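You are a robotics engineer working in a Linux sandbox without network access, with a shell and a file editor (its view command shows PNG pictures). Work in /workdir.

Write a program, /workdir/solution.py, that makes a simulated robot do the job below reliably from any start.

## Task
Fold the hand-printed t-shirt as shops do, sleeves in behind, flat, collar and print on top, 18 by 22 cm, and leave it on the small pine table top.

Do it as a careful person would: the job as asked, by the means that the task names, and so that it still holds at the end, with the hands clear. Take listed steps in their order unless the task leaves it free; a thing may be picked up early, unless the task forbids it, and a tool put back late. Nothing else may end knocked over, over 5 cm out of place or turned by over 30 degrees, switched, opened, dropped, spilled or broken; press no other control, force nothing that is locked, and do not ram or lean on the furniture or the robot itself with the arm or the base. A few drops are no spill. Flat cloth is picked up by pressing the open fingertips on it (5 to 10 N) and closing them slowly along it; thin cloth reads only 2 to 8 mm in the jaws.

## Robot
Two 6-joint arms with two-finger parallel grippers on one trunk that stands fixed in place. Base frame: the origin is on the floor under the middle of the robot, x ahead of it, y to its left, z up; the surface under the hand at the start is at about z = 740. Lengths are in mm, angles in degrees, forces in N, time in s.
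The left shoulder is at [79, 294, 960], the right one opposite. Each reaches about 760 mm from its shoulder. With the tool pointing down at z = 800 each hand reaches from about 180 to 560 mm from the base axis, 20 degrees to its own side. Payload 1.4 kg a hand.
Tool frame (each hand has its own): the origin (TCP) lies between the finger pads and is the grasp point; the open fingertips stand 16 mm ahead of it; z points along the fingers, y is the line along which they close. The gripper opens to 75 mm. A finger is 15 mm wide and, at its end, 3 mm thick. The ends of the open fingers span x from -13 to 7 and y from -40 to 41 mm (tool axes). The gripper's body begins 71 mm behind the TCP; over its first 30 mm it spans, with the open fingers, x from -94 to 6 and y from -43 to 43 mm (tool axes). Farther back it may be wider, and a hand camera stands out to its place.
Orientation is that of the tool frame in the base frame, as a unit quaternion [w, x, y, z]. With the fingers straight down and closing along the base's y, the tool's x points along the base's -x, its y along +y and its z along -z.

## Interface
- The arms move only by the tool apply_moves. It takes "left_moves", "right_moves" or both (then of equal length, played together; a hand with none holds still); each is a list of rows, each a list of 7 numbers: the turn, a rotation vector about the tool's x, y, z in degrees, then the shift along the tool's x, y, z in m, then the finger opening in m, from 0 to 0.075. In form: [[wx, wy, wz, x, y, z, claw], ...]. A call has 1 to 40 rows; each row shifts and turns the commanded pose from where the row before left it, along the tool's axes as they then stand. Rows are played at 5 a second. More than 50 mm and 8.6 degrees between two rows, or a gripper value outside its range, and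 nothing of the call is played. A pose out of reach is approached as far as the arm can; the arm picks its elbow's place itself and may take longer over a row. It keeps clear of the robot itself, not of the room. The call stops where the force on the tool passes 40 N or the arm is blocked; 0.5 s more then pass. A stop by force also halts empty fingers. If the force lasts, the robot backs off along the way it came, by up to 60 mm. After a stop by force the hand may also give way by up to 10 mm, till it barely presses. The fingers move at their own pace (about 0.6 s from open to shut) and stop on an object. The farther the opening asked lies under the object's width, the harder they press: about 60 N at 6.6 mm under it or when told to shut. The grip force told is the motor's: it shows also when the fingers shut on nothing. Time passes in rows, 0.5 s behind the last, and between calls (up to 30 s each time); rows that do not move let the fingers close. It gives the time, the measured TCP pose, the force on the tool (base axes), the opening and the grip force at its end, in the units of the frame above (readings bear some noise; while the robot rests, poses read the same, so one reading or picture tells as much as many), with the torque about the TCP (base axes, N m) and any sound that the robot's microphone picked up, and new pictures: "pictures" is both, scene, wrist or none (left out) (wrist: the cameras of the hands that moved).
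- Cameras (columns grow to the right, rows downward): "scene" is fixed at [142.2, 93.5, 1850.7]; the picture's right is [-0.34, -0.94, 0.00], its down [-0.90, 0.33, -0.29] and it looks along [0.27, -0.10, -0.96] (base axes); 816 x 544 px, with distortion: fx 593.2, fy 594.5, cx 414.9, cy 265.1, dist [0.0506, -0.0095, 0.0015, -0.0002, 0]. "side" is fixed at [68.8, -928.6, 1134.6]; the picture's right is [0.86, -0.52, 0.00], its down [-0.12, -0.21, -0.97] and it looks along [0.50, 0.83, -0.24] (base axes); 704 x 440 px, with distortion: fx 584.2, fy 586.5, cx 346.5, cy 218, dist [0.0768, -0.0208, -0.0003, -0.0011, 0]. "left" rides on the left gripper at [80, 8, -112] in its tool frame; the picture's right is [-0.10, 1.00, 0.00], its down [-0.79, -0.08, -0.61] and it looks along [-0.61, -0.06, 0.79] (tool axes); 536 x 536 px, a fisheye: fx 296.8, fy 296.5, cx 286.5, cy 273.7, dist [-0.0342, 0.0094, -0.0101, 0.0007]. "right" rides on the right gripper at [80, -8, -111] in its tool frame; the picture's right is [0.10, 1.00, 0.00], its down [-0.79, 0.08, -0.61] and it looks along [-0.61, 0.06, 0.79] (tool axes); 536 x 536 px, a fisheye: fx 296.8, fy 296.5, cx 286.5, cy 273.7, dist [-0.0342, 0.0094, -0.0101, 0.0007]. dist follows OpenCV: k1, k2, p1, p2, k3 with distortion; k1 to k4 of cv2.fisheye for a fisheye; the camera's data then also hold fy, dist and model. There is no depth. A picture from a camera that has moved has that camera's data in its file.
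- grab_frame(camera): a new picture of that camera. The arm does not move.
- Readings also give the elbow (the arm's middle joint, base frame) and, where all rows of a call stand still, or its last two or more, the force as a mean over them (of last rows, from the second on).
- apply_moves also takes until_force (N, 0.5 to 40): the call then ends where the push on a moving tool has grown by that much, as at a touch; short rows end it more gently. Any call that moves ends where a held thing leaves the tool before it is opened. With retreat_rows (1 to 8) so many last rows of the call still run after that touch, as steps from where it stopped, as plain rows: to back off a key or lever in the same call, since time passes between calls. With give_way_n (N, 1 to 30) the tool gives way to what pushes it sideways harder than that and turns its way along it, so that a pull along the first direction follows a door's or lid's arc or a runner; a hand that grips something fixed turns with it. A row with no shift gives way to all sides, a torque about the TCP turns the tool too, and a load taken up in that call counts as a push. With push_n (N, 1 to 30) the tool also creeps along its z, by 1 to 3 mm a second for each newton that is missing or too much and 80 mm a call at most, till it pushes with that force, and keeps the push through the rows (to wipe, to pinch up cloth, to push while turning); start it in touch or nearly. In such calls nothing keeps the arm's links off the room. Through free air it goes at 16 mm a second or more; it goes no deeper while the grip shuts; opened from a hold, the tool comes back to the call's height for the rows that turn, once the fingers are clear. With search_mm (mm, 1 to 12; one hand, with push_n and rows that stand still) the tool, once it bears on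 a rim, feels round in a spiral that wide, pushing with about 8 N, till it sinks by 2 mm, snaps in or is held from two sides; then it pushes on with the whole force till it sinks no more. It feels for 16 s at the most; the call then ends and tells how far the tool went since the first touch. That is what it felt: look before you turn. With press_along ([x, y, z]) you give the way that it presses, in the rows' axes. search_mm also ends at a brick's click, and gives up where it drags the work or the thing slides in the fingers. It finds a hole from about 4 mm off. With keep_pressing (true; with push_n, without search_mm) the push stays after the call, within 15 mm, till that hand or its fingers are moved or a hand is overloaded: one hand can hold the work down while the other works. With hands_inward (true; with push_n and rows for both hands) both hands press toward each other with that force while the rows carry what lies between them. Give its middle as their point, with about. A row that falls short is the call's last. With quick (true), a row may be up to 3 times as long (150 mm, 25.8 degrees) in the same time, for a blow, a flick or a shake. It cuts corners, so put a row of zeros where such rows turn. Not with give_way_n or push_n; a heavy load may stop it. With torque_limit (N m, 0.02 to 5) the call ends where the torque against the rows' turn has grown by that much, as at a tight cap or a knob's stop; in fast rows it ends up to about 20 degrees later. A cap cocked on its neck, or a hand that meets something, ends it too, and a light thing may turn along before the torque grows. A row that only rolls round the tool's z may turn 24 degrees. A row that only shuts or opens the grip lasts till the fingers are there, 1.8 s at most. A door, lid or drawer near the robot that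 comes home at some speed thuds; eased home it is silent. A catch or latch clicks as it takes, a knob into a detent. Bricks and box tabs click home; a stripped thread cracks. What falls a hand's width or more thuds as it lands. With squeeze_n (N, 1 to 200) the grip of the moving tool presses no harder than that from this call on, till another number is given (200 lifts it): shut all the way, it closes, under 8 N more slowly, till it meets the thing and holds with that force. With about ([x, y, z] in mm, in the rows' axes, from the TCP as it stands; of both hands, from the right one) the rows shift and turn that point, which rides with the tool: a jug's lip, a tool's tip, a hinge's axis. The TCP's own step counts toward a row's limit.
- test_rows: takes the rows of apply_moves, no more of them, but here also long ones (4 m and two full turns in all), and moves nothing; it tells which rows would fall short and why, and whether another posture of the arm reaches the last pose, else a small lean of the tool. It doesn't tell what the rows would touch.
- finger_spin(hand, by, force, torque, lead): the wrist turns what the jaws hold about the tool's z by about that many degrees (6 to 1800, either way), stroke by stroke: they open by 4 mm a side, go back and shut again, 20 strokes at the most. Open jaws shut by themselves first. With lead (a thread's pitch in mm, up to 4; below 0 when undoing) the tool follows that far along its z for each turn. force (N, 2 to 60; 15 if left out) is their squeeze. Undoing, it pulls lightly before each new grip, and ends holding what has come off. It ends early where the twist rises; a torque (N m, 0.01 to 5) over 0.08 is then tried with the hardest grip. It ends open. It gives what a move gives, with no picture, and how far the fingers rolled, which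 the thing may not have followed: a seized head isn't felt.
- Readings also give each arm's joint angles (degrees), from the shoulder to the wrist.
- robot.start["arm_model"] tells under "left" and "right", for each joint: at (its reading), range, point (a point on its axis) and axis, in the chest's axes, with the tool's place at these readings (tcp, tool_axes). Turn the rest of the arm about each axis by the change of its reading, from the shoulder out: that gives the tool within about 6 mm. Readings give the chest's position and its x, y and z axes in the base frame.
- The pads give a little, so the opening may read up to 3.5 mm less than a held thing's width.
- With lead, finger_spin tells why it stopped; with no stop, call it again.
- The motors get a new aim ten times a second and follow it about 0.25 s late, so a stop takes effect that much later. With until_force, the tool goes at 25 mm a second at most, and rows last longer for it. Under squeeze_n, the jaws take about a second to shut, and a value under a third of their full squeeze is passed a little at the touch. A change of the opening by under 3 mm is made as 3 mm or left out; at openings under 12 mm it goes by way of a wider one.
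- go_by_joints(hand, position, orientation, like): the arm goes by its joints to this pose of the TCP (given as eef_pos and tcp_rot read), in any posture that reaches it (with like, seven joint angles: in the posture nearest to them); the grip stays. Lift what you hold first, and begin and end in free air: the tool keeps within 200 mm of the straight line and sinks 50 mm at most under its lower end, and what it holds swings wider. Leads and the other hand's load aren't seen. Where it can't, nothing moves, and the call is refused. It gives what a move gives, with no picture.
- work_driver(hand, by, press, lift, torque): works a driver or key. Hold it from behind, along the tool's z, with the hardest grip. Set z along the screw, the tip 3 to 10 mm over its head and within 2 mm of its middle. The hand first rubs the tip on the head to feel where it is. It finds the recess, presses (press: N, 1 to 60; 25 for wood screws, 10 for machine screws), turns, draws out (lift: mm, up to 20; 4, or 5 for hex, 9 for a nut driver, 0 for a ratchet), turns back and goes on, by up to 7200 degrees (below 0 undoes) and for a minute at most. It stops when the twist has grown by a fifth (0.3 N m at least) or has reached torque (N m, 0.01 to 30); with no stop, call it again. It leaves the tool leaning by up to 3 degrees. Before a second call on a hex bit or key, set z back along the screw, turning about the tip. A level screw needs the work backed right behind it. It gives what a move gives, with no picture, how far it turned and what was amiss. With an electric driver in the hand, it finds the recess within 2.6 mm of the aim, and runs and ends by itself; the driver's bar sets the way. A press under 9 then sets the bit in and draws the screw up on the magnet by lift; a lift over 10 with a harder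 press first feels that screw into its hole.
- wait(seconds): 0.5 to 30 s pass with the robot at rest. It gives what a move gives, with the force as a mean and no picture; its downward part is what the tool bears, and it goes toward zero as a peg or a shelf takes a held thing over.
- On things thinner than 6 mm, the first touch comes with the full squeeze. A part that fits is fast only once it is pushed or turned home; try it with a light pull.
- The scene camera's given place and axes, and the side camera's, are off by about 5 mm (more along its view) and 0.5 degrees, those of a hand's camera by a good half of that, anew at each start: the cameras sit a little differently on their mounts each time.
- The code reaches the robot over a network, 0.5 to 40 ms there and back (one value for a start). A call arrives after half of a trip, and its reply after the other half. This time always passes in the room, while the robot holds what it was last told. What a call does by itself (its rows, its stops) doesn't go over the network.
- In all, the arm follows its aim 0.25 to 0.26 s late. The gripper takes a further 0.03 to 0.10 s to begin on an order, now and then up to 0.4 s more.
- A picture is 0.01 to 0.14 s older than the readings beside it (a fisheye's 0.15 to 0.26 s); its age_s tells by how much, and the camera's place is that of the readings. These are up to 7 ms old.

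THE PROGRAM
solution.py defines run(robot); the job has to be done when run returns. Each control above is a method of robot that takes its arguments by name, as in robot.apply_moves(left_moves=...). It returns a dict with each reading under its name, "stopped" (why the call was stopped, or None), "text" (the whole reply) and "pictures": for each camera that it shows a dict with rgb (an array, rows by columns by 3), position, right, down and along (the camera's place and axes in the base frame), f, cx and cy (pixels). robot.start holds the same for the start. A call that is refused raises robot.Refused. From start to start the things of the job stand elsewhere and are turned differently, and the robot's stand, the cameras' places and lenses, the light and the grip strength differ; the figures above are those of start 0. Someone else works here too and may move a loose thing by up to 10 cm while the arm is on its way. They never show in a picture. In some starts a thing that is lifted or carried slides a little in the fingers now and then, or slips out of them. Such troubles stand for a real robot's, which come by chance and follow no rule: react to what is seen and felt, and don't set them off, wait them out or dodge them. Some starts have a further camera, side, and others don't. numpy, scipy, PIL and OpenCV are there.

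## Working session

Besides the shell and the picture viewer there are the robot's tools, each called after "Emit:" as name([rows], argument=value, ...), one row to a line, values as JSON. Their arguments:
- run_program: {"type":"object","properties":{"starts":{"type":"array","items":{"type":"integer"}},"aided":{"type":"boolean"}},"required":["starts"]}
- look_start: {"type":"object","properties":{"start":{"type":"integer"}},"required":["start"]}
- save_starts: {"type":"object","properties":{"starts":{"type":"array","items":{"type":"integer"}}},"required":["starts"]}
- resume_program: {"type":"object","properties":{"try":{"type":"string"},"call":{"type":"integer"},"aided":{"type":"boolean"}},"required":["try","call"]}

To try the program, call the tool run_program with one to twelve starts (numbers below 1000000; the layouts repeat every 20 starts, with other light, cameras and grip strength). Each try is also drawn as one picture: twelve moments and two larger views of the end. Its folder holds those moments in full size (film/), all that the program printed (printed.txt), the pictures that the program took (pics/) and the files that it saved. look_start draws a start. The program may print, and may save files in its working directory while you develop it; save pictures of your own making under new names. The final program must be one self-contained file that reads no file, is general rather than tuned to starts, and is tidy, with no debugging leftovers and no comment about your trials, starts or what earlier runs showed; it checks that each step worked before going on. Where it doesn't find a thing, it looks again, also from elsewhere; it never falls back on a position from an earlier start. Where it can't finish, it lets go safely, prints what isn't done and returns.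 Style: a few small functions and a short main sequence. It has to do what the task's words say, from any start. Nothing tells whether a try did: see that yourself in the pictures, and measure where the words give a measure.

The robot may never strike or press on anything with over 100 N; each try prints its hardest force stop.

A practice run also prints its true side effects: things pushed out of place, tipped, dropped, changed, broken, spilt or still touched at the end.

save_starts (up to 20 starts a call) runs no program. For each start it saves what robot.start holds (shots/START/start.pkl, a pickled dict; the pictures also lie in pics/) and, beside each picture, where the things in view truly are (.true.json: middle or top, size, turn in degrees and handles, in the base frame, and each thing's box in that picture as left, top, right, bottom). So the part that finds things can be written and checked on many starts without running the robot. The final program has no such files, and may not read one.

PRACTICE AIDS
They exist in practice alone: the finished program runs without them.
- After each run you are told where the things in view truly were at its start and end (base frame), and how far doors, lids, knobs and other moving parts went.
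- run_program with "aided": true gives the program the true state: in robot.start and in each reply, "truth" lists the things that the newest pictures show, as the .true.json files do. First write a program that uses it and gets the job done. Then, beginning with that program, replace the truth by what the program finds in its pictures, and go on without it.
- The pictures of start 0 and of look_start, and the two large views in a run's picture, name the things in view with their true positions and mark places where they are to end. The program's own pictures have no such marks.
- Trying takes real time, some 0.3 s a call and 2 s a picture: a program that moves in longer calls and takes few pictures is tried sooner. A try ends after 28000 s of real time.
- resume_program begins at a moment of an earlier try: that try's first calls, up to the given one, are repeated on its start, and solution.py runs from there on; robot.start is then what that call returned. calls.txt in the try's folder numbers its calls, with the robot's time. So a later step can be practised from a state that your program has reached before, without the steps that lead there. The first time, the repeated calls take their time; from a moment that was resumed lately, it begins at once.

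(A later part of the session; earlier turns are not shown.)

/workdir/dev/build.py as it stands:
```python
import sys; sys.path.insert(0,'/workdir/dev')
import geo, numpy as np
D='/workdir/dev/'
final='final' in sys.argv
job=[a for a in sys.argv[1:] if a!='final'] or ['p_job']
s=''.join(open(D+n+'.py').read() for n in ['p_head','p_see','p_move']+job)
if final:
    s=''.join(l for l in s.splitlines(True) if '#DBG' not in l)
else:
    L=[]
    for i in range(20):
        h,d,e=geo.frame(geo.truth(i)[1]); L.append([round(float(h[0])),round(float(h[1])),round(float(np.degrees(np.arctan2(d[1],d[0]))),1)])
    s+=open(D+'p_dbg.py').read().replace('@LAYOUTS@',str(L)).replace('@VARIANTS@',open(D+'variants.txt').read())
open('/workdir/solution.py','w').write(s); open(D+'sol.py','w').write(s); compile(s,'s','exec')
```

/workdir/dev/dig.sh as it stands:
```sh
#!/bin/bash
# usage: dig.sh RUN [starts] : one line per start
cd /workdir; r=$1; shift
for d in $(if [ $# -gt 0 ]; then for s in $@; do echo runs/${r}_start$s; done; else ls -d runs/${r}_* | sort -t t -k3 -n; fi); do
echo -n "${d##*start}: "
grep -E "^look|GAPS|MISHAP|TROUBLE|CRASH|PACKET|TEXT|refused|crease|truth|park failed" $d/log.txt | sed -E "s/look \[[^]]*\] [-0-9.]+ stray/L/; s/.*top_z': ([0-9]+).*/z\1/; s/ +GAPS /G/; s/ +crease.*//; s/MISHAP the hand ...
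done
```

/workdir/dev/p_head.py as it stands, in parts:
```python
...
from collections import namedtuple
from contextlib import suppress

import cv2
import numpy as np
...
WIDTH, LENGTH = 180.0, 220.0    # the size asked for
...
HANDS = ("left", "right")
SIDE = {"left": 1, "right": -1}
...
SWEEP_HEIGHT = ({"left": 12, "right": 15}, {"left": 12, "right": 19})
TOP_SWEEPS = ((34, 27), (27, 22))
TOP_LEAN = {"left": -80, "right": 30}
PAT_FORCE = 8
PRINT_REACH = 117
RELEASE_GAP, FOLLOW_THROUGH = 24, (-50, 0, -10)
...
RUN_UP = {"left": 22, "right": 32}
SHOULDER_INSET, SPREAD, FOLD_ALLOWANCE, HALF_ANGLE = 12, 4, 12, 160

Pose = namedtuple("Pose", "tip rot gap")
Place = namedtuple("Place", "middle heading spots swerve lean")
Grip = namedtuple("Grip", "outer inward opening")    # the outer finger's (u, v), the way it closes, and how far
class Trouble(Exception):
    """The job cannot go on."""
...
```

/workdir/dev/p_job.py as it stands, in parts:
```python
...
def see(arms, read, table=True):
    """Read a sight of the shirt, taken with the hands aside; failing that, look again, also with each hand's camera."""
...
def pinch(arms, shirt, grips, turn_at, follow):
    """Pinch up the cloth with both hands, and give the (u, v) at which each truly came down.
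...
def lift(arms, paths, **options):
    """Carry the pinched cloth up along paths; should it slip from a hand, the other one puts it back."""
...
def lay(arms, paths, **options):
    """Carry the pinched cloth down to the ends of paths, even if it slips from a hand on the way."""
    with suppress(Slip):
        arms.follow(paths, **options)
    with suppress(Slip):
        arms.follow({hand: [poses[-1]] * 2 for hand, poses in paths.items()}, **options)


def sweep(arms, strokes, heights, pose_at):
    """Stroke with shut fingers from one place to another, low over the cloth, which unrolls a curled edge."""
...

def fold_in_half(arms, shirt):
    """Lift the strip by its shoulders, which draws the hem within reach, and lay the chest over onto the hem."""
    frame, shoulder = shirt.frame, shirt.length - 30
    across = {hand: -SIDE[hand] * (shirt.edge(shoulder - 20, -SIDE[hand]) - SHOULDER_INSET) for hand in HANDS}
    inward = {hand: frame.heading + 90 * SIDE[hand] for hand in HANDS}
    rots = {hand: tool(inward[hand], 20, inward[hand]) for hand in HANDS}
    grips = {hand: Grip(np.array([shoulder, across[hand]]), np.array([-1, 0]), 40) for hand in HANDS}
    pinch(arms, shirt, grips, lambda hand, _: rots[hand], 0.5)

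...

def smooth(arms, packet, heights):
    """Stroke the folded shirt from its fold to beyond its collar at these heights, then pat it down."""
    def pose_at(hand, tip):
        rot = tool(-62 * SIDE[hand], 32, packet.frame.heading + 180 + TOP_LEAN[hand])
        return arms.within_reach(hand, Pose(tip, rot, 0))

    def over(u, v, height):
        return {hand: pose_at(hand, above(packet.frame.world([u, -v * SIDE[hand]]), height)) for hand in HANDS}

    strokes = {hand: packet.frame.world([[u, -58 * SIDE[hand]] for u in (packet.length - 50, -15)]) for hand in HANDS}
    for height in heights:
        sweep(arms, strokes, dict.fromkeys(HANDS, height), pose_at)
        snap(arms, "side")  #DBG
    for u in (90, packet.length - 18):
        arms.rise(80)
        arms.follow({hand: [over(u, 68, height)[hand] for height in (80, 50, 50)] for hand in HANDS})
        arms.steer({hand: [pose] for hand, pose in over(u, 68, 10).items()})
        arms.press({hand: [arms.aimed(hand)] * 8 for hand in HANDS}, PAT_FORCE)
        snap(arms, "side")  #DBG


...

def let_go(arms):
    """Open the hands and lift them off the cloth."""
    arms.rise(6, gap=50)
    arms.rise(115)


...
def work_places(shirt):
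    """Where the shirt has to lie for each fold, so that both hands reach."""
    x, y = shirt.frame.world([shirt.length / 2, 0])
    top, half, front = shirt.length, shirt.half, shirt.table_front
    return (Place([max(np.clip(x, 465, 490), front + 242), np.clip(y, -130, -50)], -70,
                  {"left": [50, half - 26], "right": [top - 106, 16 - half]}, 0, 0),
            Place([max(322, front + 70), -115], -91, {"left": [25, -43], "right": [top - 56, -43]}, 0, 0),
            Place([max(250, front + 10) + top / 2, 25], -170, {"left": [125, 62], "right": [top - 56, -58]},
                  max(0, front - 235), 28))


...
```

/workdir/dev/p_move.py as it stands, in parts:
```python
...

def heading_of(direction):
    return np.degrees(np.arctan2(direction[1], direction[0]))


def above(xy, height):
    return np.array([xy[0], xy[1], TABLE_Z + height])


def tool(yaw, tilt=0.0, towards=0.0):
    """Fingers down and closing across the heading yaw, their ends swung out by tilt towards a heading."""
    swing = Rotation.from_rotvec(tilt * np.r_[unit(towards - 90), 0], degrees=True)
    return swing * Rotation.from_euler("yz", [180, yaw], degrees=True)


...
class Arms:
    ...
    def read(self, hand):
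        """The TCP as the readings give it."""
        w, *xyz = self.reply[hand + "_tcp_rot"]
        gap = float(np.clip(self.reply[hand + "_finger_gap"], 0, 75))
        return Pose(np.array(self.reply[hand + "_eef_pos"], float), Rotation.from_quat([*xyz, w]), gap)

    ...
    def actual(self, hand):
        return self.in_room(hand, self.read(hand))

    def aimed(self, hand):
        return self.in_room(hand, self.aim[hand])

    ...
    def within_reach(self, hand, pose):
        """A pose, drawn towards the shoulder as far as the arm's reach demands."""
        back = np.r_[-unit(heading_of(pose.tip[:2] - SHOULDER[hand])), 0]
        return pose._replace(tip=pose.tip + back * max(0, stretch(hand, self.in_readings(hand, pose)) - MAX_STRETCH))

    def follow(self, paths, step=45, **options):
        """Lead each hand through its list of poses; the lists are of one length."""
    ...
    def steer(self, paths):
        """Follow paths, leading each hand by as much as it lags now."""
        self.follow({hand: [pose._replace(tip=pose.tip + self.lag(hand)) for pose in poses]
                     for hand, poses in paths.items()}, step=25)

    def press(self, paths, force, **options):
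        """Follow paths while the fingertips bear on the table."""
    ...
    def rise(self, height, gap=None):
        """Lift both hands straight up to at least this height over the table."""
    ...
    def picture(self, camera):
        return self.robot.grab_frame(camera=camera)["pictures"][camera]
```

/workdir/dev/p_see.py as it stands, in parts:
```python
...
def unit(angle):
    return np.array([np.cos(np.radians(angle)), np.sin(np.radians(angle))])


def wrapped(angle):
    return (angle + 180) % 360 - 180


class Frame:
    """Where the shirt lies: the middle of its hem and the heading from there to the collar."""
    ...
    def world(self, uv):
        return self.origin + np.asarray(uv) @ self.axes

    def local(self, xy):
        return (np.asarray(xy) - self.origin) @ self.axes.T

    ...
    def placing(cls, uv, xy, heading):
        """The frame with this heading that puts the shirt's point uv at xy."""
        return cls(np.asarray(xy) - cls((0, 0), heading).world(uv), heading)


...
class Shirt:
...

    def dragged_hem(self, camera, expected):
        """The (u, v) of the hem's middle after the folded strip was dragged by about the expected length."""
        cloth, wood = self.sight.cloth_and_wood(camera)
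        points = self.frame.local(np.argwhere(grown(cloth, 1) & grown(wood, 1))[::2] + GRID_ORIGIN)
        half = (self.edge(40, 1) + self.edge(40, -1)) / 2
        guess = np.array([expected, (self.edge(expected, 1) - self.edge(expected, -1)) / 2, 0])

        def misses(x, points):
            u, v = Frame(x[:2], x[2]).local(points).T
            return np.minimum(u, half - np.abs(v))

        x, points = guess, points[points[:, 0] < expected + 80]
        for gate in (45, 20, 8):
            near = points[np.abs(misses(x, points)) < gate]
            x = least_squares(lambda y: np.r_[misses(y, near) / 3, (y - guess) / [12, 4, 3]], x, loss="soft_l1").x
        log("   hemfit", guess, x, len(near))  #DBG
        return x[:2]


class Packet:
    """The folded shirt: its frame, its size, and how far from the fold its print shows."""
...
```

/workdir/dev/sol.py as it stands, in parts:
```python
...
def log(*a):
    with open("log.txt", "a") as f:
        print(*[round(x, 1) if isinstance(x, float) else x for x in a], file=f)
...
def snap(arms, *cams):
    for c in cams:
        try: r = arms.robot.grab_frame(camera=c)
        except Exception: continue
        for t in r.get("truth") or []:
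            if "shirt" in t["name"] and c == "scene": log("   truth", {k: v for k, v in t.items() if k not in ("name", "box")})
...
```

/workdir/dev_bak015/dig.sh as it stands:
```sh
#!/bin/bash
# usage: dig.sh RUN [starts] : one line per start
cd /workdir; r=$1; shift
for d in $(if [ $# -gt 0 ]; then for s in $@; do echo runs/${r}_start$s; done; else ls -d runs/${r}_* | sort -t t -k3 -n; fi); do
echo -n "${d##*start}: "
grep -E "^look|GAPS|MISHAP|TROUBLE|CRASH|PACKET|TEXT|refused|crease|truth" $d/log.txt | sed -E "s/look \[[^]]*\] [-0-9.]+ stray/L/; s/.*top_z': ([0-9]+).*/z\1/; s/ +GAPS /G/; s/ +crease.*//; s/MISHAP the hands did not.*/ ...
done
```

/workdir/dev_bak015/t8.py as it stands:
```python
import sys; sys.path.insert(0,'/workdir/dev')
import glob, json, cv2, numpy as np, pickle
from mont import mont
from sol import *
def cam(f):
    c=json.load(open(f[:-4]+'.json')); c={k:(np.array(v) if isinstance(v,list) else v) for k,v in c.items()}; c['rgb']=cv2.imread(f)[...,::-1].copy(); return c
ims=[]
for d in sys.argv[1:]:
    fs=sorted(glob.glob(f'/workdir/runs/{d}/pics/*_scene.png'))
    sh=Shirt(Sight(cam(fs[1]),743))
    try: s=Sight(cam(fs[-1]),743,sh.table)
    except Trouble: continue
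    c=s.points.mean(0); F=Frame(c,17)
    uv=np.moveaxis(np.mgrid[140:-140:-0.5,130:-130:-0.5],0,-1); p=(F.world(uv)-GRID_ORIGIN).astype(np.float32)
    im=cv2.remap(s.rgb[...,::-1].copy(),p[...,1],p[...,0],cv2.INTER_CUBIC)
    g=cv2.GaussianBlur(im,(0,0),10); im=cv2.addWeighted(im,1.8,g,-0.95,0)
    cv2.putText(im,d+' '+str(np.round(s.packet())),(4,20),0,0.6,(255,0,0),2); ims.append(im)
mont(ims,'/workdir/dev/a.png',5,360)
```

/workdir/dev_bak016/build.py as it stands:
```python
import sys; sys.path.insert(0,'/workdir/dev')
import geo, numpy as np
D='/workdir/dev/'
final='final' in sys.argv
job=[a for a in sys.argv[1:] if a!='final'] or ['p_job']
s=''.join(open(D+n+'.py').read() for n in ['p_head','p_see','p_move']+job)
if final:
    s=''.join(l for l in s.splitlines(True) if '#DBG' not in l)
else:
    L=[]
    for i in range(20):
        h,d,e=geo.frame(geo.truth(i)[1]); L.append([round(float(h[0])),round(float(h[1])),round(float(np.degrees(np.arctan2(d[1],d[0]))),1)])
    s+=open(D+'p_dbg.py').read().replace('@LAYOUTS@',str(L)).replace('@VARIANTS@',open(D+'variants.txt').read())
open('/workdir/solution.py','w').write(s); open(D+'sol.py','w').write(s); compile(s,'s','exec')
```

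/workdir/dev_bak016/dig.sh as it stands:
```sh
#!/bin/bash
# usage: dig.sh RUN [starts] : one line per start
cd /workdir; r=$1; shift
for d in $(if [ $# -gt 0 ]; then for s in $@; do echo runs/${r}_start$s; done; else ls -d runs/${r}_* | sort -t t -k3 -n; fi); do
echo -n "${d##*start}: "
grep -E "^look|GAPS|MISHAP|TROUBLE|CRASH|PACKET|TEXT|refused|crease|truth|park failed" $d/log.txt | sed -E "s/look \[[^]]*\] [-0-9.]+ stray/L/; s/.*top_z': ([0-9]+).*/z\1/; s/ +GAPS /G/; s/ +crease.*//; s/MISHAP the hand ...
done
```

View /workdir/dev/a.png

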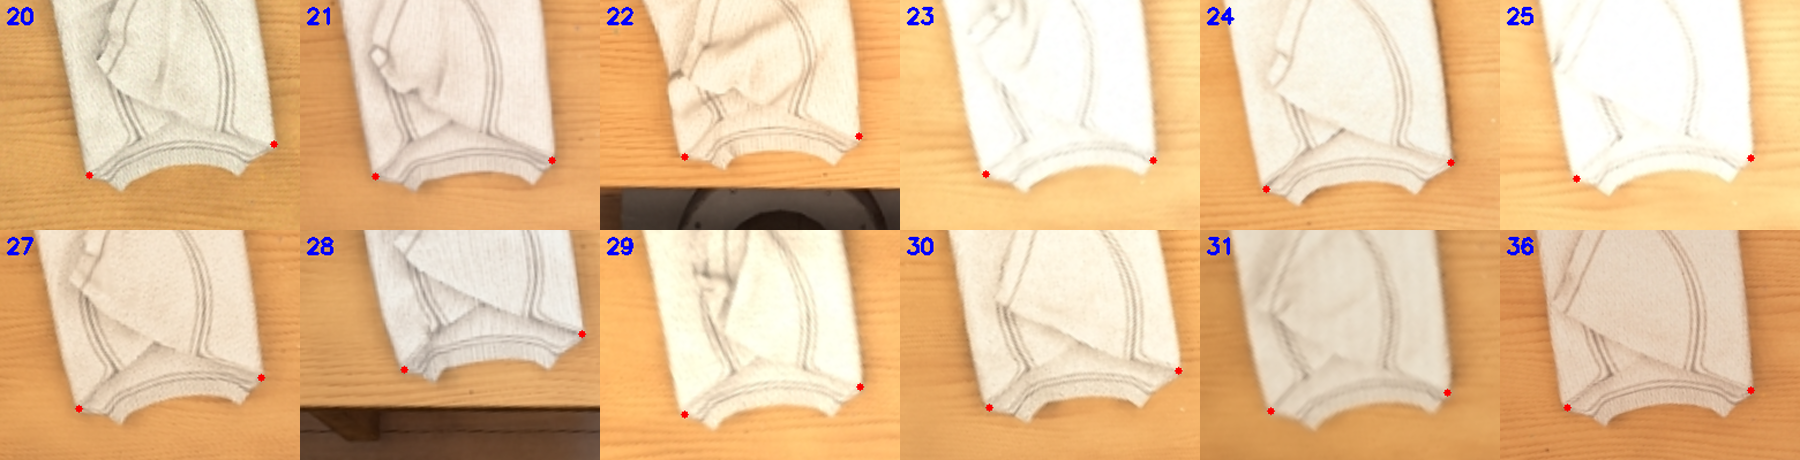

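```bash
cd /workdir && python3 - <<'EOF'
def sub(f, a, b):
    s=open(f).read(); assert s.count(a)==1,(f,a,s.count(a))
    open(f,'w').write(s.replace(a,b))
M='dev/p_move.py'; J='dev/p_job.py'; H='dev/p_head.py'; S='dev/p_see.py'
sub(S,'''    def dragged_hem(self''','''    def shoulder(self, side):
        """Where one upper corner of the folded strip lies."""
        points = self.frame.local(self.sight.points)
        points = points[points[:, 0] > points[:, 0].max() - 70]
        outward = points @ unit(55 * side)
        return self.frame.world(points[outward > outward.max() - 3].mean(axis=0))

    def follow_lower_half(self):
        """Set the frame along the lower half of the folded strip, which may lie bent."""
        u = self.frame.local(self.sight.points)[:, 0]
        low, high = (self.sight.points[np.abs(u - middle) < 30].mean(axis=0) for middle in (60, 200))
        self.frame = Frame.placing([60, 0], low, heading_of(high - low))

    def dragged_hem(self''')
sub(M,'''def heading_of(direction):
    return np.degrees(np.arctan2(direction[1], direction[0]))


''','')
sub(S,'''def wrapped(angle):''','''def heading_of(direction):
    return np.degrees(np.arctan2(direction[1], direction[0]))


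def wrapped(angle):''')
s=open(J).read()
a=s.index('def fold_in_half('); b=s.index('def smooth(')
s=s[:a]+'''def facing_inward(hand, heading):
    """The turn of a hand that closes along a heading, its body leaning away from the other hand."""
    return tool(heading + 90 * SIDE[hand], 20, heading + 90 * SIDE[hand])


def take_shoulders(arms, shirt):
    """Pinch up the folded strip at its upper corners; gives half the distance between the hands."""
    corners = {hand: shirt.shoulder(-SIDE[hand]) for hand in HANDS}
    across = corners["right"] - corners["left"]
    heading = heading_of(across) - 90
    shirt.follow_lower_half()
    down = -unit(heading - shirt.frame.heading)
    grips = {hand: Grip(shirt.frame.local(corners[hand] + SHOULDER_INSET * unit(heading + 90 * SIDE[hand])), down, 40)
             for hand in HANDS}
    log("   shoulders", heading, shirt.frame.heading, np.linalg.norm(across))  #DBG
    pinch(arms, shirt, grips, lambda hand, _: facing_inward(hand, heading), 0.5)
    return np.linalg.norm(across) / 2 - SHOULDER_INSET


def fold_in_half(arms, shirt):
    """Lift the strip by its shoulders, which draws the hem within reach, and lay the chest over onto the hem."""
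    span = take_shoulders(arms, shirt) + SPREAD
    frame = shirt.frame

    def paths(way, gap=0):
        return {hand: [Pose(above(frame.world([u, v - SIDE[hand] * span]), height), facing_inward(hand, frame.heading), gap)
                       for u, v, height in way] for hand in HANDS}

    taken, aside = np.mean([frame.local(arms.actual(hand).tip[:2]) for hand in HANDS], axis=0)
    top = taken + frame.world([taken, 0])[0] - 275
    lift(arms, paths([(taken + (top - taken) * share ** 2 - 30 * np.sin(np.pi * share), aside * (1 - share), 230 * share)
                      for share in [*np.linspace(0, 1, 9)[1:], 1, 1]]), step=25)
    snap(arms, "side")  #DBG
    hem, aside = shirt.dragged_hem(arms.picture("scene"), top - taken + 0.6 * 230)
    log("   hem", frame.world([hem, aside]), aside)  #DBG
    crease, radius = hem + LENGTH + FOLD_ALLOWANCE, shirt.length - 70 - LENGTH
    way = [(crease + (radius - (angle - 90) / 6) * unit(angle)[0], aside, 15 + (radius - 7) * unit(angle)[1])
           for angle in np.linspace(90, HALF_ANGLE, 8)]
    lay(arms, paths(way), step=25)
    snap(arms, "side")  #DBG
    # Going on with the fingers just open tips the collar over, which would else stay curled back.
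    arms.follow(paths([way[-1]] * 3, RELEASE_GAP))
    arms.follow(paths([np.array(way[-1]) + share * np.array(FOLLOW_THROUGH) for share in (0.3, 0.6, 1, 1)], RELEASE_GAP))
    snap(arms, "side")  #DBG


'''+s[b:]
a=s.index('def smooth('); b=s.index('def let_go(')
s=s[:a]+'''def over_packet(arms, packet, hand, tip):
    """The pose of a shut hand over the folded shirt, leaning so that the arms keep apart."""
    return arms.within_reach(hand, Pose(tip, tool(-62 * SIDE[hand], 32, packet.frame.heading + 180 + TOP_LEAN[hand]), 0))


def stroke_collar(arms, packet, height):
    """Stroke the folded shirt from its fold to beyond its collar."""
    strokes = {hand: packet.frame.world([[u, -58 * SIDE[hand]] for u in (packet.length - 50, -15)]) for hand in HANDS}
    sweep(arms, strokes, dict.fromkeys(HANDS, height), partial(over_packet, arms, packet))
    snap(arms, "side")  #DBG


def pat(arms, packet):
    """Press the air out of the folded shirt, at its middle and at its fold."""
    for u in (90, packet.length - 18):
        def poses(*heights):
            return {hand: [over_packet(arms, packet, hand, above(packet.frame.world([u, -68 * SIDE[hand]]), height))
                           for height in heights] for hand in HANDS}

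        arms.rise(80)
        arms.follow(poses(80, 50, 50))
        arms.steer(poses(10))
        arms.press({hand: [arms.aimed(hand)] * 8 for hand in HANDS}, PAT_FORCE)


def finish(arms, shirt):
    """Stroke the folded shirt till its collar lies clear of the print, pat it flat and check its size."""
    def measure():
        packet = see(arms, lambda sight: Packet(sight, shirt.frame.heading), shirt.table)
        log("PACKET", packet.width, packet.length, packet.print_reach); snap(arms, "side", "scene")  #DBG
        return packet

    packet = measure()
    for height in TOP_SWEEPS:
        with suppress(Mishap):
            stroke_collar(arms, packet, height)
        packet = measure()
        if packet.print_reach > PRINT_REACH:
            break
    else:
        raise Trouble("the collar and the print do not lie flat on top")
    with suppress(Mishap):
        pat(arms, packet)
    packet = measure()
    print(f"The folded shirt measures {packet.width:.0f} by {packet.length:.0f} mm.")
    if abs(packet.width - WIDTH) > 20 or abs(packet.length - LENGTH) > 20:
        raise Trouble("the folded shirt is not of the size asked for")


'''+s[b:]
open(J,'w').write(s)
sub(H,'TOP_SWEEPS = ((34, 27), (27, 22))','TOP_SWEEPS = (33, 29, 25)')
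sub(H,'from contextlib import suppress\n','from contextlib import suppress\nfrom functools import partial\n')
sub(H,'SHOULDER_INSET, SPREAD, FOLD_ALLOWANCE, HALF_ANGLE = 12, 4, 12, 160','SHOULDER_INSET, SPREAD, FOLD_ALLOWANCE, HALF_ANGLE = 8, 4, 12, 160')
sub(J,'Place([max(322, front + 70), -115]','Place([max(322, front + 78), -115]')
EOF
echo '{}' > dev/variants.txt; python3 dev/build.py; grep -h -E "miss .*stretch" runs/017_*/log.txt | awk 'NR%1==0' | sed -E 's/ +miss //' | awk '{print}' | grep right | awk '{ if ($(NF-2)>470) print }'; grep -h hemfit runs/017_*/log.txt
```

```text
right [ 2.8 -0.2 -0.6] stretch 484.9 tilt 1.1
right [ 2.2 -1.3 -2.5] stretch 490.5 tilt 1.3
right [1.8 0.2 0.1] stretch 486.5 tilt 0.9
right [ 2.3 -3.2  3.8] stretch 487.8 tilt 3.2
right [ 1.3 -1.   5.5] stretch 487.0 tilt 3.1
right [3.7 2.2 2.6] stretch 489.7 tilt 14.3
right [ 1.3 -1.4 -5.8] stretch 484.0 tilt 0.9
right [ 1.6 -0.4 -2.6] stretch 484.1 tilt 0.8
right [2.5 1.5 3.2] stretch 488.9 tilt 1.6
right [ 0.5  1.6 -1.7] stretch 476.5 tilt 0.8
right [ 2.7 -0.9  2.3] stretch 488.6 tilt 11.4
right [ 2.  -0.2 -2.2] stretch 485.7 tilt 6.0
   hemfit [163.5   3.9   0. ] [145.5   5.8  -1.6] 205
   hemfit [170.1   3.2   0. ] [160.6  -4.4   0.3] 228
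   hemfit [161.2   1.5   0. ] [146.5  -9.5  -1.6] 303
   hemfit [174.8   2.4   0. ] [169.6   7.5   1.6] 316
   hemfit [157.1   3.5   0. ] [152.4   4.2  -0.8] 203
   hemfit [169.5   3.    0. ] [159.2   2.3  -1.4] 329
   hemfit [175.1   1.6   0. ] [179.1  13.5   4.3] 285
   hemfit [210.7   6.1   0. ] [204.2  12.3   2.3] 229
   hemfit [163.1   4.8   0. ] [144.9   9.   -0.8] 208
   hemfit [164.1   4.4   0. ] [154.3  19.   -2.2] 299
   hemfit [169.2   2.2   0. ] [164.9   6.1  -0.5] 222
   hemfit [170.1   3.6   0. ] [161.7   8.7  -0.8] 335
```

Emit:
run_program(starts=[22,28,20,42,26,32,33,34,35,37,38,39], aided=true)

```text
start 22: the program ran to its end; ended at 223 s after 190 calls; force stops 0; side effects: none; picture: runs/018_start22/film.png
truly, at the start (base frame, mm): small pine table top top [570.0, -189.0, 740.0], turned -90.0 degrees; hand-printed t-shirt middle [563.0, -212.0, 742.0], its own corners (two of the hem, then the upper outer ends) [[349.0, -401.0, 742.0], [316.0, -69.0, 742.0], [653.0, 50.0, 743.0], [702.0, -452.0, 743.0]], the middle of its top edge [765.0, -193.0, 742.0], 100% lying open
truly, at the end (base frame, mm): small pine table top top [570.0, -189.0, 740.0], turned -90.0 degrees; hand-printed t-shirt middle [490.0, 65.0, 754.0], its own corners (two of the hem, then the upper outer ends) [[597.0, 17.0, 756.0], [574.0, -10.0, 758.0], [423.0, 22.0, 751.0], [526.0, 86.0, 749.0]], the middle of its top edge [559.0, 9.0, 746.0], 26% lying open; red boat layer middle [395.0, -700.0, 791.0], turned -90.0 degrees; green dune layer middle [438.0, -699.0, 791.0], turned -90.0 degrees; yellow sky layer middle [479.0, -700.0, 791.0], turned -90.0 degrees; blue wave layer middle [521.0, -700.0, 791.0], turned -90.0 degrees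; layer stand middle [500.0, -700.0, 751.0], turned -90.0 degrees; white window layer middle [561.0, -699.0, 791.0], turned -90.0 degrees
The folded shirt measures 218 by 194 mm.
Not done: the folded shirt is not of the size asked for.

start 28: the program ran to its end; ended at 199 s after 164 calls; force stops 0; side effects: none; picture: runs/018_start28/film.png
truly, at the start (base frame, mm): small pine table top top [570.0, -139.0, 740.0], turned -90.0 degrees; hand-printed t-shirt middle [557.0, -195.0, 742.0], its own corners (two of the hem, then the upper outer ends) [[336.0, -375.0, 742.0], [316.0, -43.0, 742.0], [656.0, 64.0, 743.0], [687.0, -439.0, 743.0]], the middle of its top edge [760.0, -182.0, 742.0], 100% lying open; red boat layer middle [395.0, -650.0, 791.0], turned -90.0 degrees; green dune layer middle [438.0, -649.0, 791.0], turned -90.0 degrees; yellow sky layer middle [479.0, -650.0, 791.0], turned -90.0 degrees; blue wave layer middle [521.0, -650.0, 791.0], turned -90.0 degrees
truly, at the end (base frame, mm): small pine table top top [570.0, -139.0, 740.0], turned -90.0 degrees; hand-printed t-shirt middle [529.0, 27.0, 755.0], its own corners (two of the hem, then the upper outer ends) [[609.0, 89.0, 758.0], [644.0, 26.0, 751.0], [566.0, -12.0, 749.0], [540.0, 30.0, 752.0]], the middle of its top edge [611.0, 71.0, 753.0], 27% lying open; red boat layer middle [395.0, -650.0, 791.0], turned -90.0 degrees; green dune layer middle [438.0, -649.0, 791.0], turned -90.0 degrees; yellow sky layer middle [479.0, -650.0, 791.0], turned -90.0 degrees; blue wave layer middle [521.0, -650.0, 791.0], turned -90.0 degrees; layer stand middle [500.0, -650.0, 751.0], turned -90.0 degrees; white window layer middle [561.0, -649.0, 791.0],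 turned -90.0 degrees
The folded shirt measures 192 by 216 mm.

start 20: the program ran to its end; ended at 201 s after 164 calls; force stops 0; side effects: none; picture: runs/018_start20/film.png
truly, at the start (base frame, mm): small pine table top top [520.0, -39.0, 740.0], turned -90.0 degrees; hand-printed t-shirt middle [479.0, -14.0, 742.0], its own corners (two of the hem, then the upper outer ends) [[226.0, -145.0, 742.0], [274.0, 184.0, 742.0], [629.0, 219.0, 743.0], [556.0, -280.0, 743.0]], the middle of its top edge [680.0, -43.0, 742.0], 100% lying open
truly, at the end (base frame, mm): small pine table top top [520.0, -39.0, 740.0], turned -90.0 degrees; hand-printed t-shirt middle [429.0, 7.0, 755.0], its own corners (two of the hem, then the upper outer ends) [[519.0, 83.0, 758.0], [529.0, 44.0, 756.0], [453.0, -56.0, 758.0], [419.0, 0.0, 762.0]], the middle of its top edge [512.0, 67.0, 755.0], 25% lying open; red boat layer middle [345.0, -550.0, 791.0], turned -90.0 degrees; green dune layer middle [388.0, -549.0, 791.0], turned -90.0 degrees; yellow sky layer middle [429.0, -550.0, 791.0], turned -90.0 degrees; blue wave layer middle [471.0, -550.0, 791.0], turned -90.0 degrees; layer stand middle [450.0, -550.0, 751.0], turned -90.0 degrees; white window layer middle [511.0, -549.0, 791.0], turned -90.0 degrees; tunnel card plinth middle [425.0, -739.0, 750.0], turned -90.0 degrees; purple cliff layer middle [555.0, -549.0, 791.0], turned -90.0 degrees
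The folded shirt measures 190 by 220 mm.

start 42: the program ran to its end; ended at 202 s after 164 calls; force stops 0; side effects: none; picture: runs/018_start42/film.png
truly, at the start (base frame, mm): small pine table top top [570.0, -189.0, 740.0], turned -90.0 degrees; hand-printed t-shirt middle [563.0, -212.0, 742.0], its own corners (two of the hem, then the upper outer ends) [[349.0, -401.0, 742.0], [316.0, -69.0, 742.0], [653.0, 50.0, 743.0], [702.0, -452.0, 743.0]], the middle of its top edge [765.0, -193.0, 742.0], 100% lying open
truly, at the end (base frame, mm): small pine table top top [570.0, -189.0, 740.0], turned -90.0 degrees; hand-printed t-shirt middle [410.0, -9.0, 753.0], its own corners (two of the hem, then the upper outer ends) [[496.0, 63.0, 757.0], [508.0, 16.0, 754.0], [420.0, 35.0, 749.0], [447.0, -55.0, 759.0]], the middle of its top edge [500.0, 46.0, 755.0], 26% lying open; red boat layer middle [395.0, -700.0, 791.0], turned -90.0 degrees; green dune layer middle [438.0, -699.0, 791.0], turned -90.0 degrees; yellow sky layer middle [479.0, -700.0, 791.0], turned -90.0 degrees; blue wave layer middle [521.0, -700.0, 791.0], turned -90.0 degrees; layer stand middle [500.0, -700.0, 751.0], turned -90.0 degrees
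The folded shirt measures 189 by 222 mm.

start 26: the program ran to its end; ended at 199 s after 162 calls; force stops 0; side effects: none; picture: runs/018_start26/film.png
truly, at the start (base frame, mm): small pine table top top [520.0, -39.0, 740.0], turned -90.0 degrees; hand-printed t-shirt middle [518.0, -67.0, 742.0], its own corners (two of the hem, then the upper outer ends) [[262.0, -192.0, 742.0], [318.0, 137.0, 742.0], [674.0, 162.0, 743.0], [588.0, -335.0, 743.0]], the middle of its top edge [718.0, -101.0, 742.0], 100% lying open
truly, at the end (base frame, mm): small pine table top top [520.0, -39.0, 740.0], turned -90.0 degrees; hand-printed t-shirt middle [460.0, 18.0, 753.0], its own corners (two of the hem, then the upper outer ends) [[561.0, 34.0, 753.0], [548.0, -12.0, 752.0], [502.0, 67.0, 749.0], [463.0, -31.0, 754.0]], the middle of its top edge [568.0, 2.0, 745.0], 26% lying open; red boat layer middle [345.0, -549.0, 791.0], turned -90.0 degrees; green dune layer middle [389.0, -549.0, 791.0], turned -90.0 degrees; yellow sky layer middle [429.0, -549.0, 791.0], turned -90.0 degrees; blue wave layer middle [471.0, -549.0, 791.0], turned -90.0 degrees; layer stand middle [450.0, -549.0, 751.0], turned -90.0 degrees; white window layer middle [511.0, -549.0, 791.0], turned -90.0 degrees; tunnel card plinth middle [425.0, -739.0, 750.0], turned -90.0 degrees; purple cliff layer middle [555.0, -549.0, 791.0], turned -90.0 degrees
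The folded shirt measures 186 by 226 mm.

start 32: the program ran to its end; ended at 201 s after 166 calls; force stops 0; side effects: none; picture: runs/018_start32/film.png
truly, at the start (base frame, mm): small pine table top top [520.0, -89.0, 740.0], turned -90.0 degrees; hand-printed t-shirt middle [514.0, -75.0, 742.0], its own corners (two of the hem, then the upper outer ends) [[259.0, -203.0, 742.0], [311.0, 126.0, 742.0], [667.0, 157.0, 743.0], [588.0, -342.0, 743.0]], the middle of its top edge [714.0, -106.0, 742.0], 100% lying open
truly, at the end (base frame, mm): small pine table top top [520.0, -89.0, 740.0], turned -90.0 degrees; hand-printed t-shirt middle [438.0, -7.0, 753.0], its own corners (two of the hem, then the upper outer ends) [[529.0, 45.0, 750.0], [539.0, -3.0, 758.0], [483.0, -53.0, 749.0], [463.0, -58.0, 758.0]], the middle of its top edge [539.0, 19.0, 751.0], 26% lying open; red boat layer middle [345.0, -599.0, 791.0], turned -90.0 degrees; green dune layer middle [389.0, -599.0, 791.0], turned -90.0 degrees; yellow sky layer middle [429.0, -599.0, 791.0], turned -90.0 degrees; blue wave layer middle [471.0, -599.0, 791.0], turned -90.0 degrees; layer stand middle [450.0, -599.0, 751.0], turned -90.0 degrees; white window layer middle [511.0, -599.0, 791.0], turned -90.0 degrees; purple cliff layer middle [555.0, -599.0, 791.0], turned -90.0 degrees; tunnel card plinth middle [425.0, -789.0, 750.0], turned -90.0 degrees
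The folded shirt measures 190 by 223 mm.

start 33: the program ran to its end; ended at 200 s after 164 calls; force stops 0; side effects: none; picture: runs/018_start33/film.png
truly, at the start (base frame, mm): small pine table top top [470.0, -89.0, 740.0], turned -90.0 degrees; hand-printed t-shirt middle [496.0, -114.0, 742.0], its own corners (two of the hem, then the upper outer ends) [[301.0, -322.0, 742.0], [237.0, 5.0, 742.0], [560.0, 156.0, 743.0], [657.0, -339.0, 743.0]], the middle of its top edge [695.0, -74.0, 742.0], 100% lying open
truly, at the end (base frame, mm): small pine table top top [470.0, -89.0, 740.0], turned -90.0 degrees; hand-printed t-shirt middle [415.0, 30.0, 754.0], its own corners (two of the hem, then the upper outer ends) [[518.0, 75.0, 757.0], [517.0, 36.0, 753.0], [439.0, 85.0, 749.0], [442.0, -18.0, 753.0]], the middle of its top edge [514.0, 61.0, 755.0], 25% lying open; red boat layer middle [295.0, -600.0, 791.0], turned -90.0 degrees; green dune layer middle [338.0, -599.0, 791.0], turned -90.0 degrees; yellow sky layer middle [379.0, -600.0, 791.0], turned -90.0 degrees; blue wave layer middle [421.0, -600.0, 791.0], turned -90.0 degrees; layer stand middle [400.0, -600.0, 751.0], turned -90.0 degrees; white window layer middle [461.0, -599.0, 791.0], turned -90.0 degrees; purple cliff layer middle [505.0, -599.0, 791.0], turned -90.0 degrees; tunnel card plinth middle [375.0, -789.0, 750.0], turned -90.0 degrees
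The folded shirt measures 191 by 221 mm.

start 34: the program ran to its end; ended at 198 s after 161 calls; force stops 0; side effects: none; picture: runs/018_start34/film.png
truly, at the start (base frame, mm): small pine table top top [470.0, -39.0, 740.0], turned -90.0 degrees; hand-printed t-shirt middle [475.0, -9.0, 742.0], its own corners (two of the hem, then the upper outer ends) [[295.0, -231.0, 742.0], [208.0, 91.0, 742.0], [519.0, 264.0, 743.0], [652.0, -223.0, 743.0]], the middle of its top edge [671.0, 44.0, 742.0], 100% lying open
truly, at the end (base frame, mm): small pine table top top [470.0, -39.0, 740.0], turned -90.0 degrees; hand-printed t-shirt middle [446.0, -14.0, 754.0], its own corners (two of the hem, then the upper outer ends) [[533.0, 58.0, 755.0], [529.0, 21.0, 754.0], [469.0, 10.0, 745.0], [483.0, -67.0, 760.0]], the middle of its top edge [533.0, 35.0, 750.0], 25% lying open; red boat layer middle [295.0, -550.0, 791.0], turned -90.0 degrees; green dune layer middle [338.0, -549.0, 791.0], turned -90.0 degrees; yellow sky layer middle [379.0, -550.0, 791.0], turned -90.0 degrees; blue wave layer middle [421.0, -550.0, 791.0], turned -90.0 degrees; layer stand middle [400.0, -550.0, 751.0], turned -90.0 degrees; white window layer middle [461.0, -549.0, 791.0], turned -90.0 degrees; purple cliff layer middle [505.0, -549.0, 791.0], turned -90.0 degrees; tunnel card plinth middle [375.0, -739.0, 750.0], turned -90.0 degrees
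The folded shirt measures 180 by 222 mm.

start 35: the program ran to its end; ended at 202 s after 162 calls; force stops 0; side effects: none; picture: runs/018_start35/film.png
truly, at the start (base frame, mm): small pine table top top [470.0, 11.0, 740.0], turned -90.0 degrees; hand-printed t-shirt middle [478.0, 11.0, 742.0], its own corners (two of the hem, then the upper outer ends) [[304.0, -215.0, 742.0], [208.0, 104.0, 742.0], [516.0, 286.0, 743.0], [660.0, -198.0, 743.0]], the middle of its top edge [672.0, 69.0, 742.0], 100% lying open
truly, at the end (base frame, mm): small pine table top top [470.0, 11.0, 740.0], turned -90.0 degrees; hand-printed t-shirt middle [420.0, -7.0, 753.0], its own corners (two of the hem, then the upper outer ends) [[511.0, 52.0, 750.0], [531.0, 4.0, 756.0], [436.0, 46.0, 758.0], [445.0, -60.0, 753.0]], the middle of its top edge [510.0, 22.0, 751.0], 26% lying open; red boat layer middle [295.0, -499.0, 791.0], turned -90.0 degrees; green dune layer middle [339.0, -499.0, 791.0], turned -90.0 degrees; yellow sky layer middle [379.0, -499.0, 791.0], turned -90.0 degrees; blue wave layer middle [421.0, -499.0, 791.0], turned -90.0 degrees; layer stand middle [400.0, -499.0, 751.0], turned -90.0 degrees; white window layer middle [461.0, -499.0, 791.0], turned -90.0 degrees; tunnel card plinth middle [375.0, -689.0, 750.0], turned -90.0 degrees; purple cliff layer middle [505.0, -499.0, 791.0], turned -90.0 degrees
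The folded shirt measures 184 by 217 mm.

start 37: the program ran to its end; ended at 204 s after 162 calls; force stops 0; side effects: none; picture: runs/018_start37/film.png
truly, at the start (base frame, mm): small pine table top top [520.0, -89.0, 740.0], turned -90.0 degrees; hand-printed t-shirt middle [515.0, -79.0, 742.0], its own corners (two of the hem, then the upper outer ends) [[336.0, -301.0, 742.0], [247.0, 20.0, 742.0], [559.0, 194.0, 743.0], [693.0, -292.0, 743.0]], the middle of its top edge [710.0, -25.0, 742.0], 100% lying open
truly, at the end (base frame, mm): small pine table top top [520.0, -89.0, 740.0], turned -90.0 degrees; hand-printed t-shirt middle [438.0, 14.0, 755.0], its own corners (two of the hem, then the upper outer ends) [[525.0, 56.0, 755.0], [541.0, 30.0, 755.0], [482.0, -40.0, 749.0], [428.0, 53.0, 751.0]], the middle of its top edge [524.0, 55.0, 760.0], 25% lying open; red boat layer middle [345.0, -600.0, 791.0], turned -90.0 degrees; green dune layer middle [388.0, -599.0, 791.0], turned -90.0 degrees; yellow sky layer middle [429.0, -600.0, 791.0], turned -90.0 degrees; blue wave layer middle [471.0, -600.0, 791.0], turned -90.0 degrees; layer stand middle [450.0, -600.0, 751.0], turned -90.0 degrees; white window layer middle [511.0, -599.0, 791.0], turned -90.0 degrees; purple cliff layer middle [555.0, -599.0, 791.0], turned -90.0 degrees; tunnel card plinth middle [425.0, -789.0, 750.0], turned -90.0 degrees
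The folded shirt measures 179 by 220 mm.

start 38: the program ran to its end; ended at 203 s after 167 calls; force stops 0; side effects: none; picture: runs/018_start38/film.png
truly, at the start (base frame, mm): small pine table top top [470.0, -39.0, 740.0], turned -90.0 degrees; hand-printed t-shirt middle [475.0, -94.0, 742.0], its own corners (two of the hem, then the upper outer ends) [[250.0, -269.0, 742.0], [237.0, 63.0, 742.0], [580.0, 163.0, 743.0], [600.0, -341.0, 743.0]], the middle of its top edge [678.0, -86.0, 742.0], 100% lying open
truly, at the end (base frame, mm): small pine table top top [470.0, -39.0, 740.0], turned -90.0 degrees; hand-printed t-shirt middle [391.0, -9.0, 755.0], its own corners (two of the hem, then the upper outer ends) [[490.0, 62.0, 757.0], [497.0, 24.0, 758.0], [406.0, -55.0, 749.0], [405.0, -47.0, 760.0]], the middle of its top edge [476.0, 29.0, 751.0], 25% lying open; red boat layer middle [295.0, -550.0, 791.0], turned -90.0 degrees; green dune layer middle [338.0, -549.0, 791.0], turned -90.0 degrees; yellow sky layer middle [379.0, -550.0, 791.0], turned -90.0 degrees; blue wave layer middle [421.0, -550.0, 791.0], turned -90.0 degrees; layer stand middle [400.0, -550.0, 751.0], turned -90.0 degrees; white window layer middle [461.0, -549.0, 791.0], turned -90.0 degrees; purple cliff layer middle [505.0, -549.0, 791.0], turned -90.0 degrees; tunnel card plinth middle [375.0, -739.0, 750.0], turned -90.0 degrees
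The folded shirt measures 179 by 221 mm.

start 39: the program ran to its end; ended at 204 s after 164 calls; force stops 0; side effects: none; picture: runs/018_start39/film.png
truly, at the start (base frame, mm): small pine table top top [420.0, -139.0, 740.0], turned -90.0 degrees; hand-printed t-shirt middle [440.0, -186.0, 742.0], its own corners (two of the hem, then the upper outer ends) [[171.0, -282.0, 742.0], [263.0, 38.0, 742.0], [620.0, 25.0, 743.0], [481.0, -460.0, 743.0]], the middle of its top edge [635.0, -242.0, 742.0], 100% lying open
truly, at the end (base frame, mm): small pine table top top [420.0, -139.0, 740.0], turned -90.0 degrees; hand-printed t-shirt middle [428.0, -18.0, 753.0], its own corners (two of the hem, then the upper outer ends) [[518.0, 40.0, 750.0], [525.0, 13.0, 757.0], [467.0, -49.0, 751.0], [460.0, -66.0, 766.0]], the middle of its top edge [526.0, 12.0, 763.0], 25% lying open; red boat layer middle [245.0, -650.0, 791.0], turned -90.0 degrees; green dune layer middle [288.0, -649.0, 791.0], turned -90.0 degrees; yellow sky layer middle [329.0, -650.0, 791.0], turned -90.0 degrees; blue wave layer middle [371.0, -650.0, 791.0], turned -90.0 degrees; layer stand middle [350.0, -650.0, 751.0], turned -90.0 degrees; white window layer middle [411.0, -649.0, 791.0], turned -90.0 degrees; purple cliff layer middle [455.0, -649.0, 791.0], turned -90.0 degrees; tunnel card plinth middle [325.0, -839.0, 750.0], turned -90.0 degrees
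The folded shirt measures 192 by 222 mm.
```

```bash
cd /workdir && bash dev/dig.sh 018 | sed -E 's/L [0-9.]+  G.*L ([0-9]+ \[1[0-9 ]*\] (short )?L)/L \1/'; python3 dev/t8.py 018 >/dev/null; grep -h -A1 "shoulders\|hemfit" runs/018_*/log.txt | grep "shoulders\|hemfit" | tr -s ' ' | paste - -
```

```text
20: L 5 [169 170 170 167 161] L 20 [175 174 170 167 157] G[3 2.6] PACKET 189 221 124.1 z791 PACKET 189 221 125.6 z792 PACKET 190 220 125.8 z788 

22: L 5.7  G[2 2.6]  L 4 [92 95 94 95 97] L 3 [93 93 92 95 99] G[3 2.9]  L 7 [165 170 169 165 160] short park failed right None time: 129.6 L 16 [168 178 170 167 158] G[4 1.9] PACKET 194 224 116.1 z795 PACKET 193 217 116.3 z790 PACKET 215 194 146.4 z787 PACKET 218 194 140.7 z786 TROUBLE the folded shirt is not of the size asked for z786 

26: L 4 [170 179 181 178 174] short L 9 [174 179 181 179 172] G[4 4.4] PACKET 188 210 107.9 z811 PACKET 187 223 138.3 z784 PACKET 186 225 140.2 z782 

28: L 5 [180 181 179 177 175] short L 17 [183 184 181 178 172] G[4 1.8] PACKET 194 214 119.5 z800 PACKET 196 211 127.4 z792 PACKET 192 216 133.4 z789 

32: L 5 [167 177 180 177 172] L 13 [178 180 180 177 171] G[3 4.3] PACKET 186 213 136.8 z805 PACKET 188 219 138.7 z787 PACKET 190 223 140.7 z781 

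33: L 4 [167 176 178 176 175] short L 8 [172 177 179 178 175] G[4 4.0] PACKET 192 222 131.3 z786 PACKET 192 222 130.9 z785 PACKET 190 220 130.7 z784 

34: L 6 [166 171 173 173 169] short L 13 [170 176 174 174 169] G[4 4.3] PACKET 181 220 131.6 z794 PACKET 181 224 138.2 z785 PACKET 179 222 137.8 z782 

35: L 4 [170 177 178 174 167] L 12 [174 178 178 174 167] G[3 4.3] PACKET 188 218 125.6 z781 PACKET 188 218 126.6 z780 PACKET 183 217 127.4 z778 

37: L 4 [163 175 176 172 167] short L 10 [165 176 176 173 164] G[3 3.9] PACKET 184 220 129.8 z797 PACKET 184 218 130.9 z792 PACKET 179 220 134.1 z788 

38: L 7 [163 172 168 160 152] short L 19 [172 175 171 165 153] G[4 4.5] PACKET 179 222 117.7 z792 PACKET 179 221 118.7 z788 PACKET 179 220 119.9 z787 

39: L 5 [167 172 173 173 172] L 13 [175 173 171 174 171] G[3 3.8] PACKET 192 214 115.3 z814 PACKET 188 225 135.1 z777 PACKET 192 222 135.0 z775 

42: L 3 [172 174 174 169 165] short L 15 [177 175 173 170 161] G[4 4.3] PACKET 187 222 131.9 z781 PACKET 189 222 133.7 z775 PACKET 188 222 133.3 z775 

 shoulders -172.6 -160.1 151.2	 hemfit [175.1 1.2 0. ] [167. -16.9 1.9] 216
 shoulders -177.6 -160.8 145.0	 hemfit [188.5 0.8 0. ] [203.4 -30.4 3.6] 234
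 shoulders -172.0 -165.6 161.8	 hemfit [172.6 0.8 0. ] [173.4 -9.7 0.4] 208
 shoulders -166.8 -157.1 163.3	 hemfit [212. -0.2 0. ] [209.1 2.1 2. ] 242
 shoulders -169.6 -163.5 162.8	 hemfit [168.6 0.4 0. ] [158.9 19. -2.1] 275
 shoulders -171.4 -167.7 165.9	 hemfit [169.6 0. 0. ] [166.4 -8.9 -3.4] 273
 shoulders -171.4 -162.1 160.2	 hemfit [183. 0.9 0. ] [175.1 13.1 -4. ] 289
 shoulders -172.7 -166.3 156.6	 hemfit [178.9 0.7 0. ] [173.3 9.5 1.2] 314
 shoulders -171.6 -164.5 154.5	 hemfit [168.7 0.4 0. ] [161.9 -2.8 -0.1] 217
 shoulders -170.0 -158.9 146.1	 hemfit [163.7 0.8 0. ] [164.2 -6.7 -3.1] 213
 shoulders -172.6 -162.7 160.6	 hemfit [176.1 1.1 0. ] [167.1 13.3 -1. ] 319
 shoulders -167.4 -158.0 154.1	 hemfit [210. -0.4 0. ] [216.5 -1.9 0.4] 160
```

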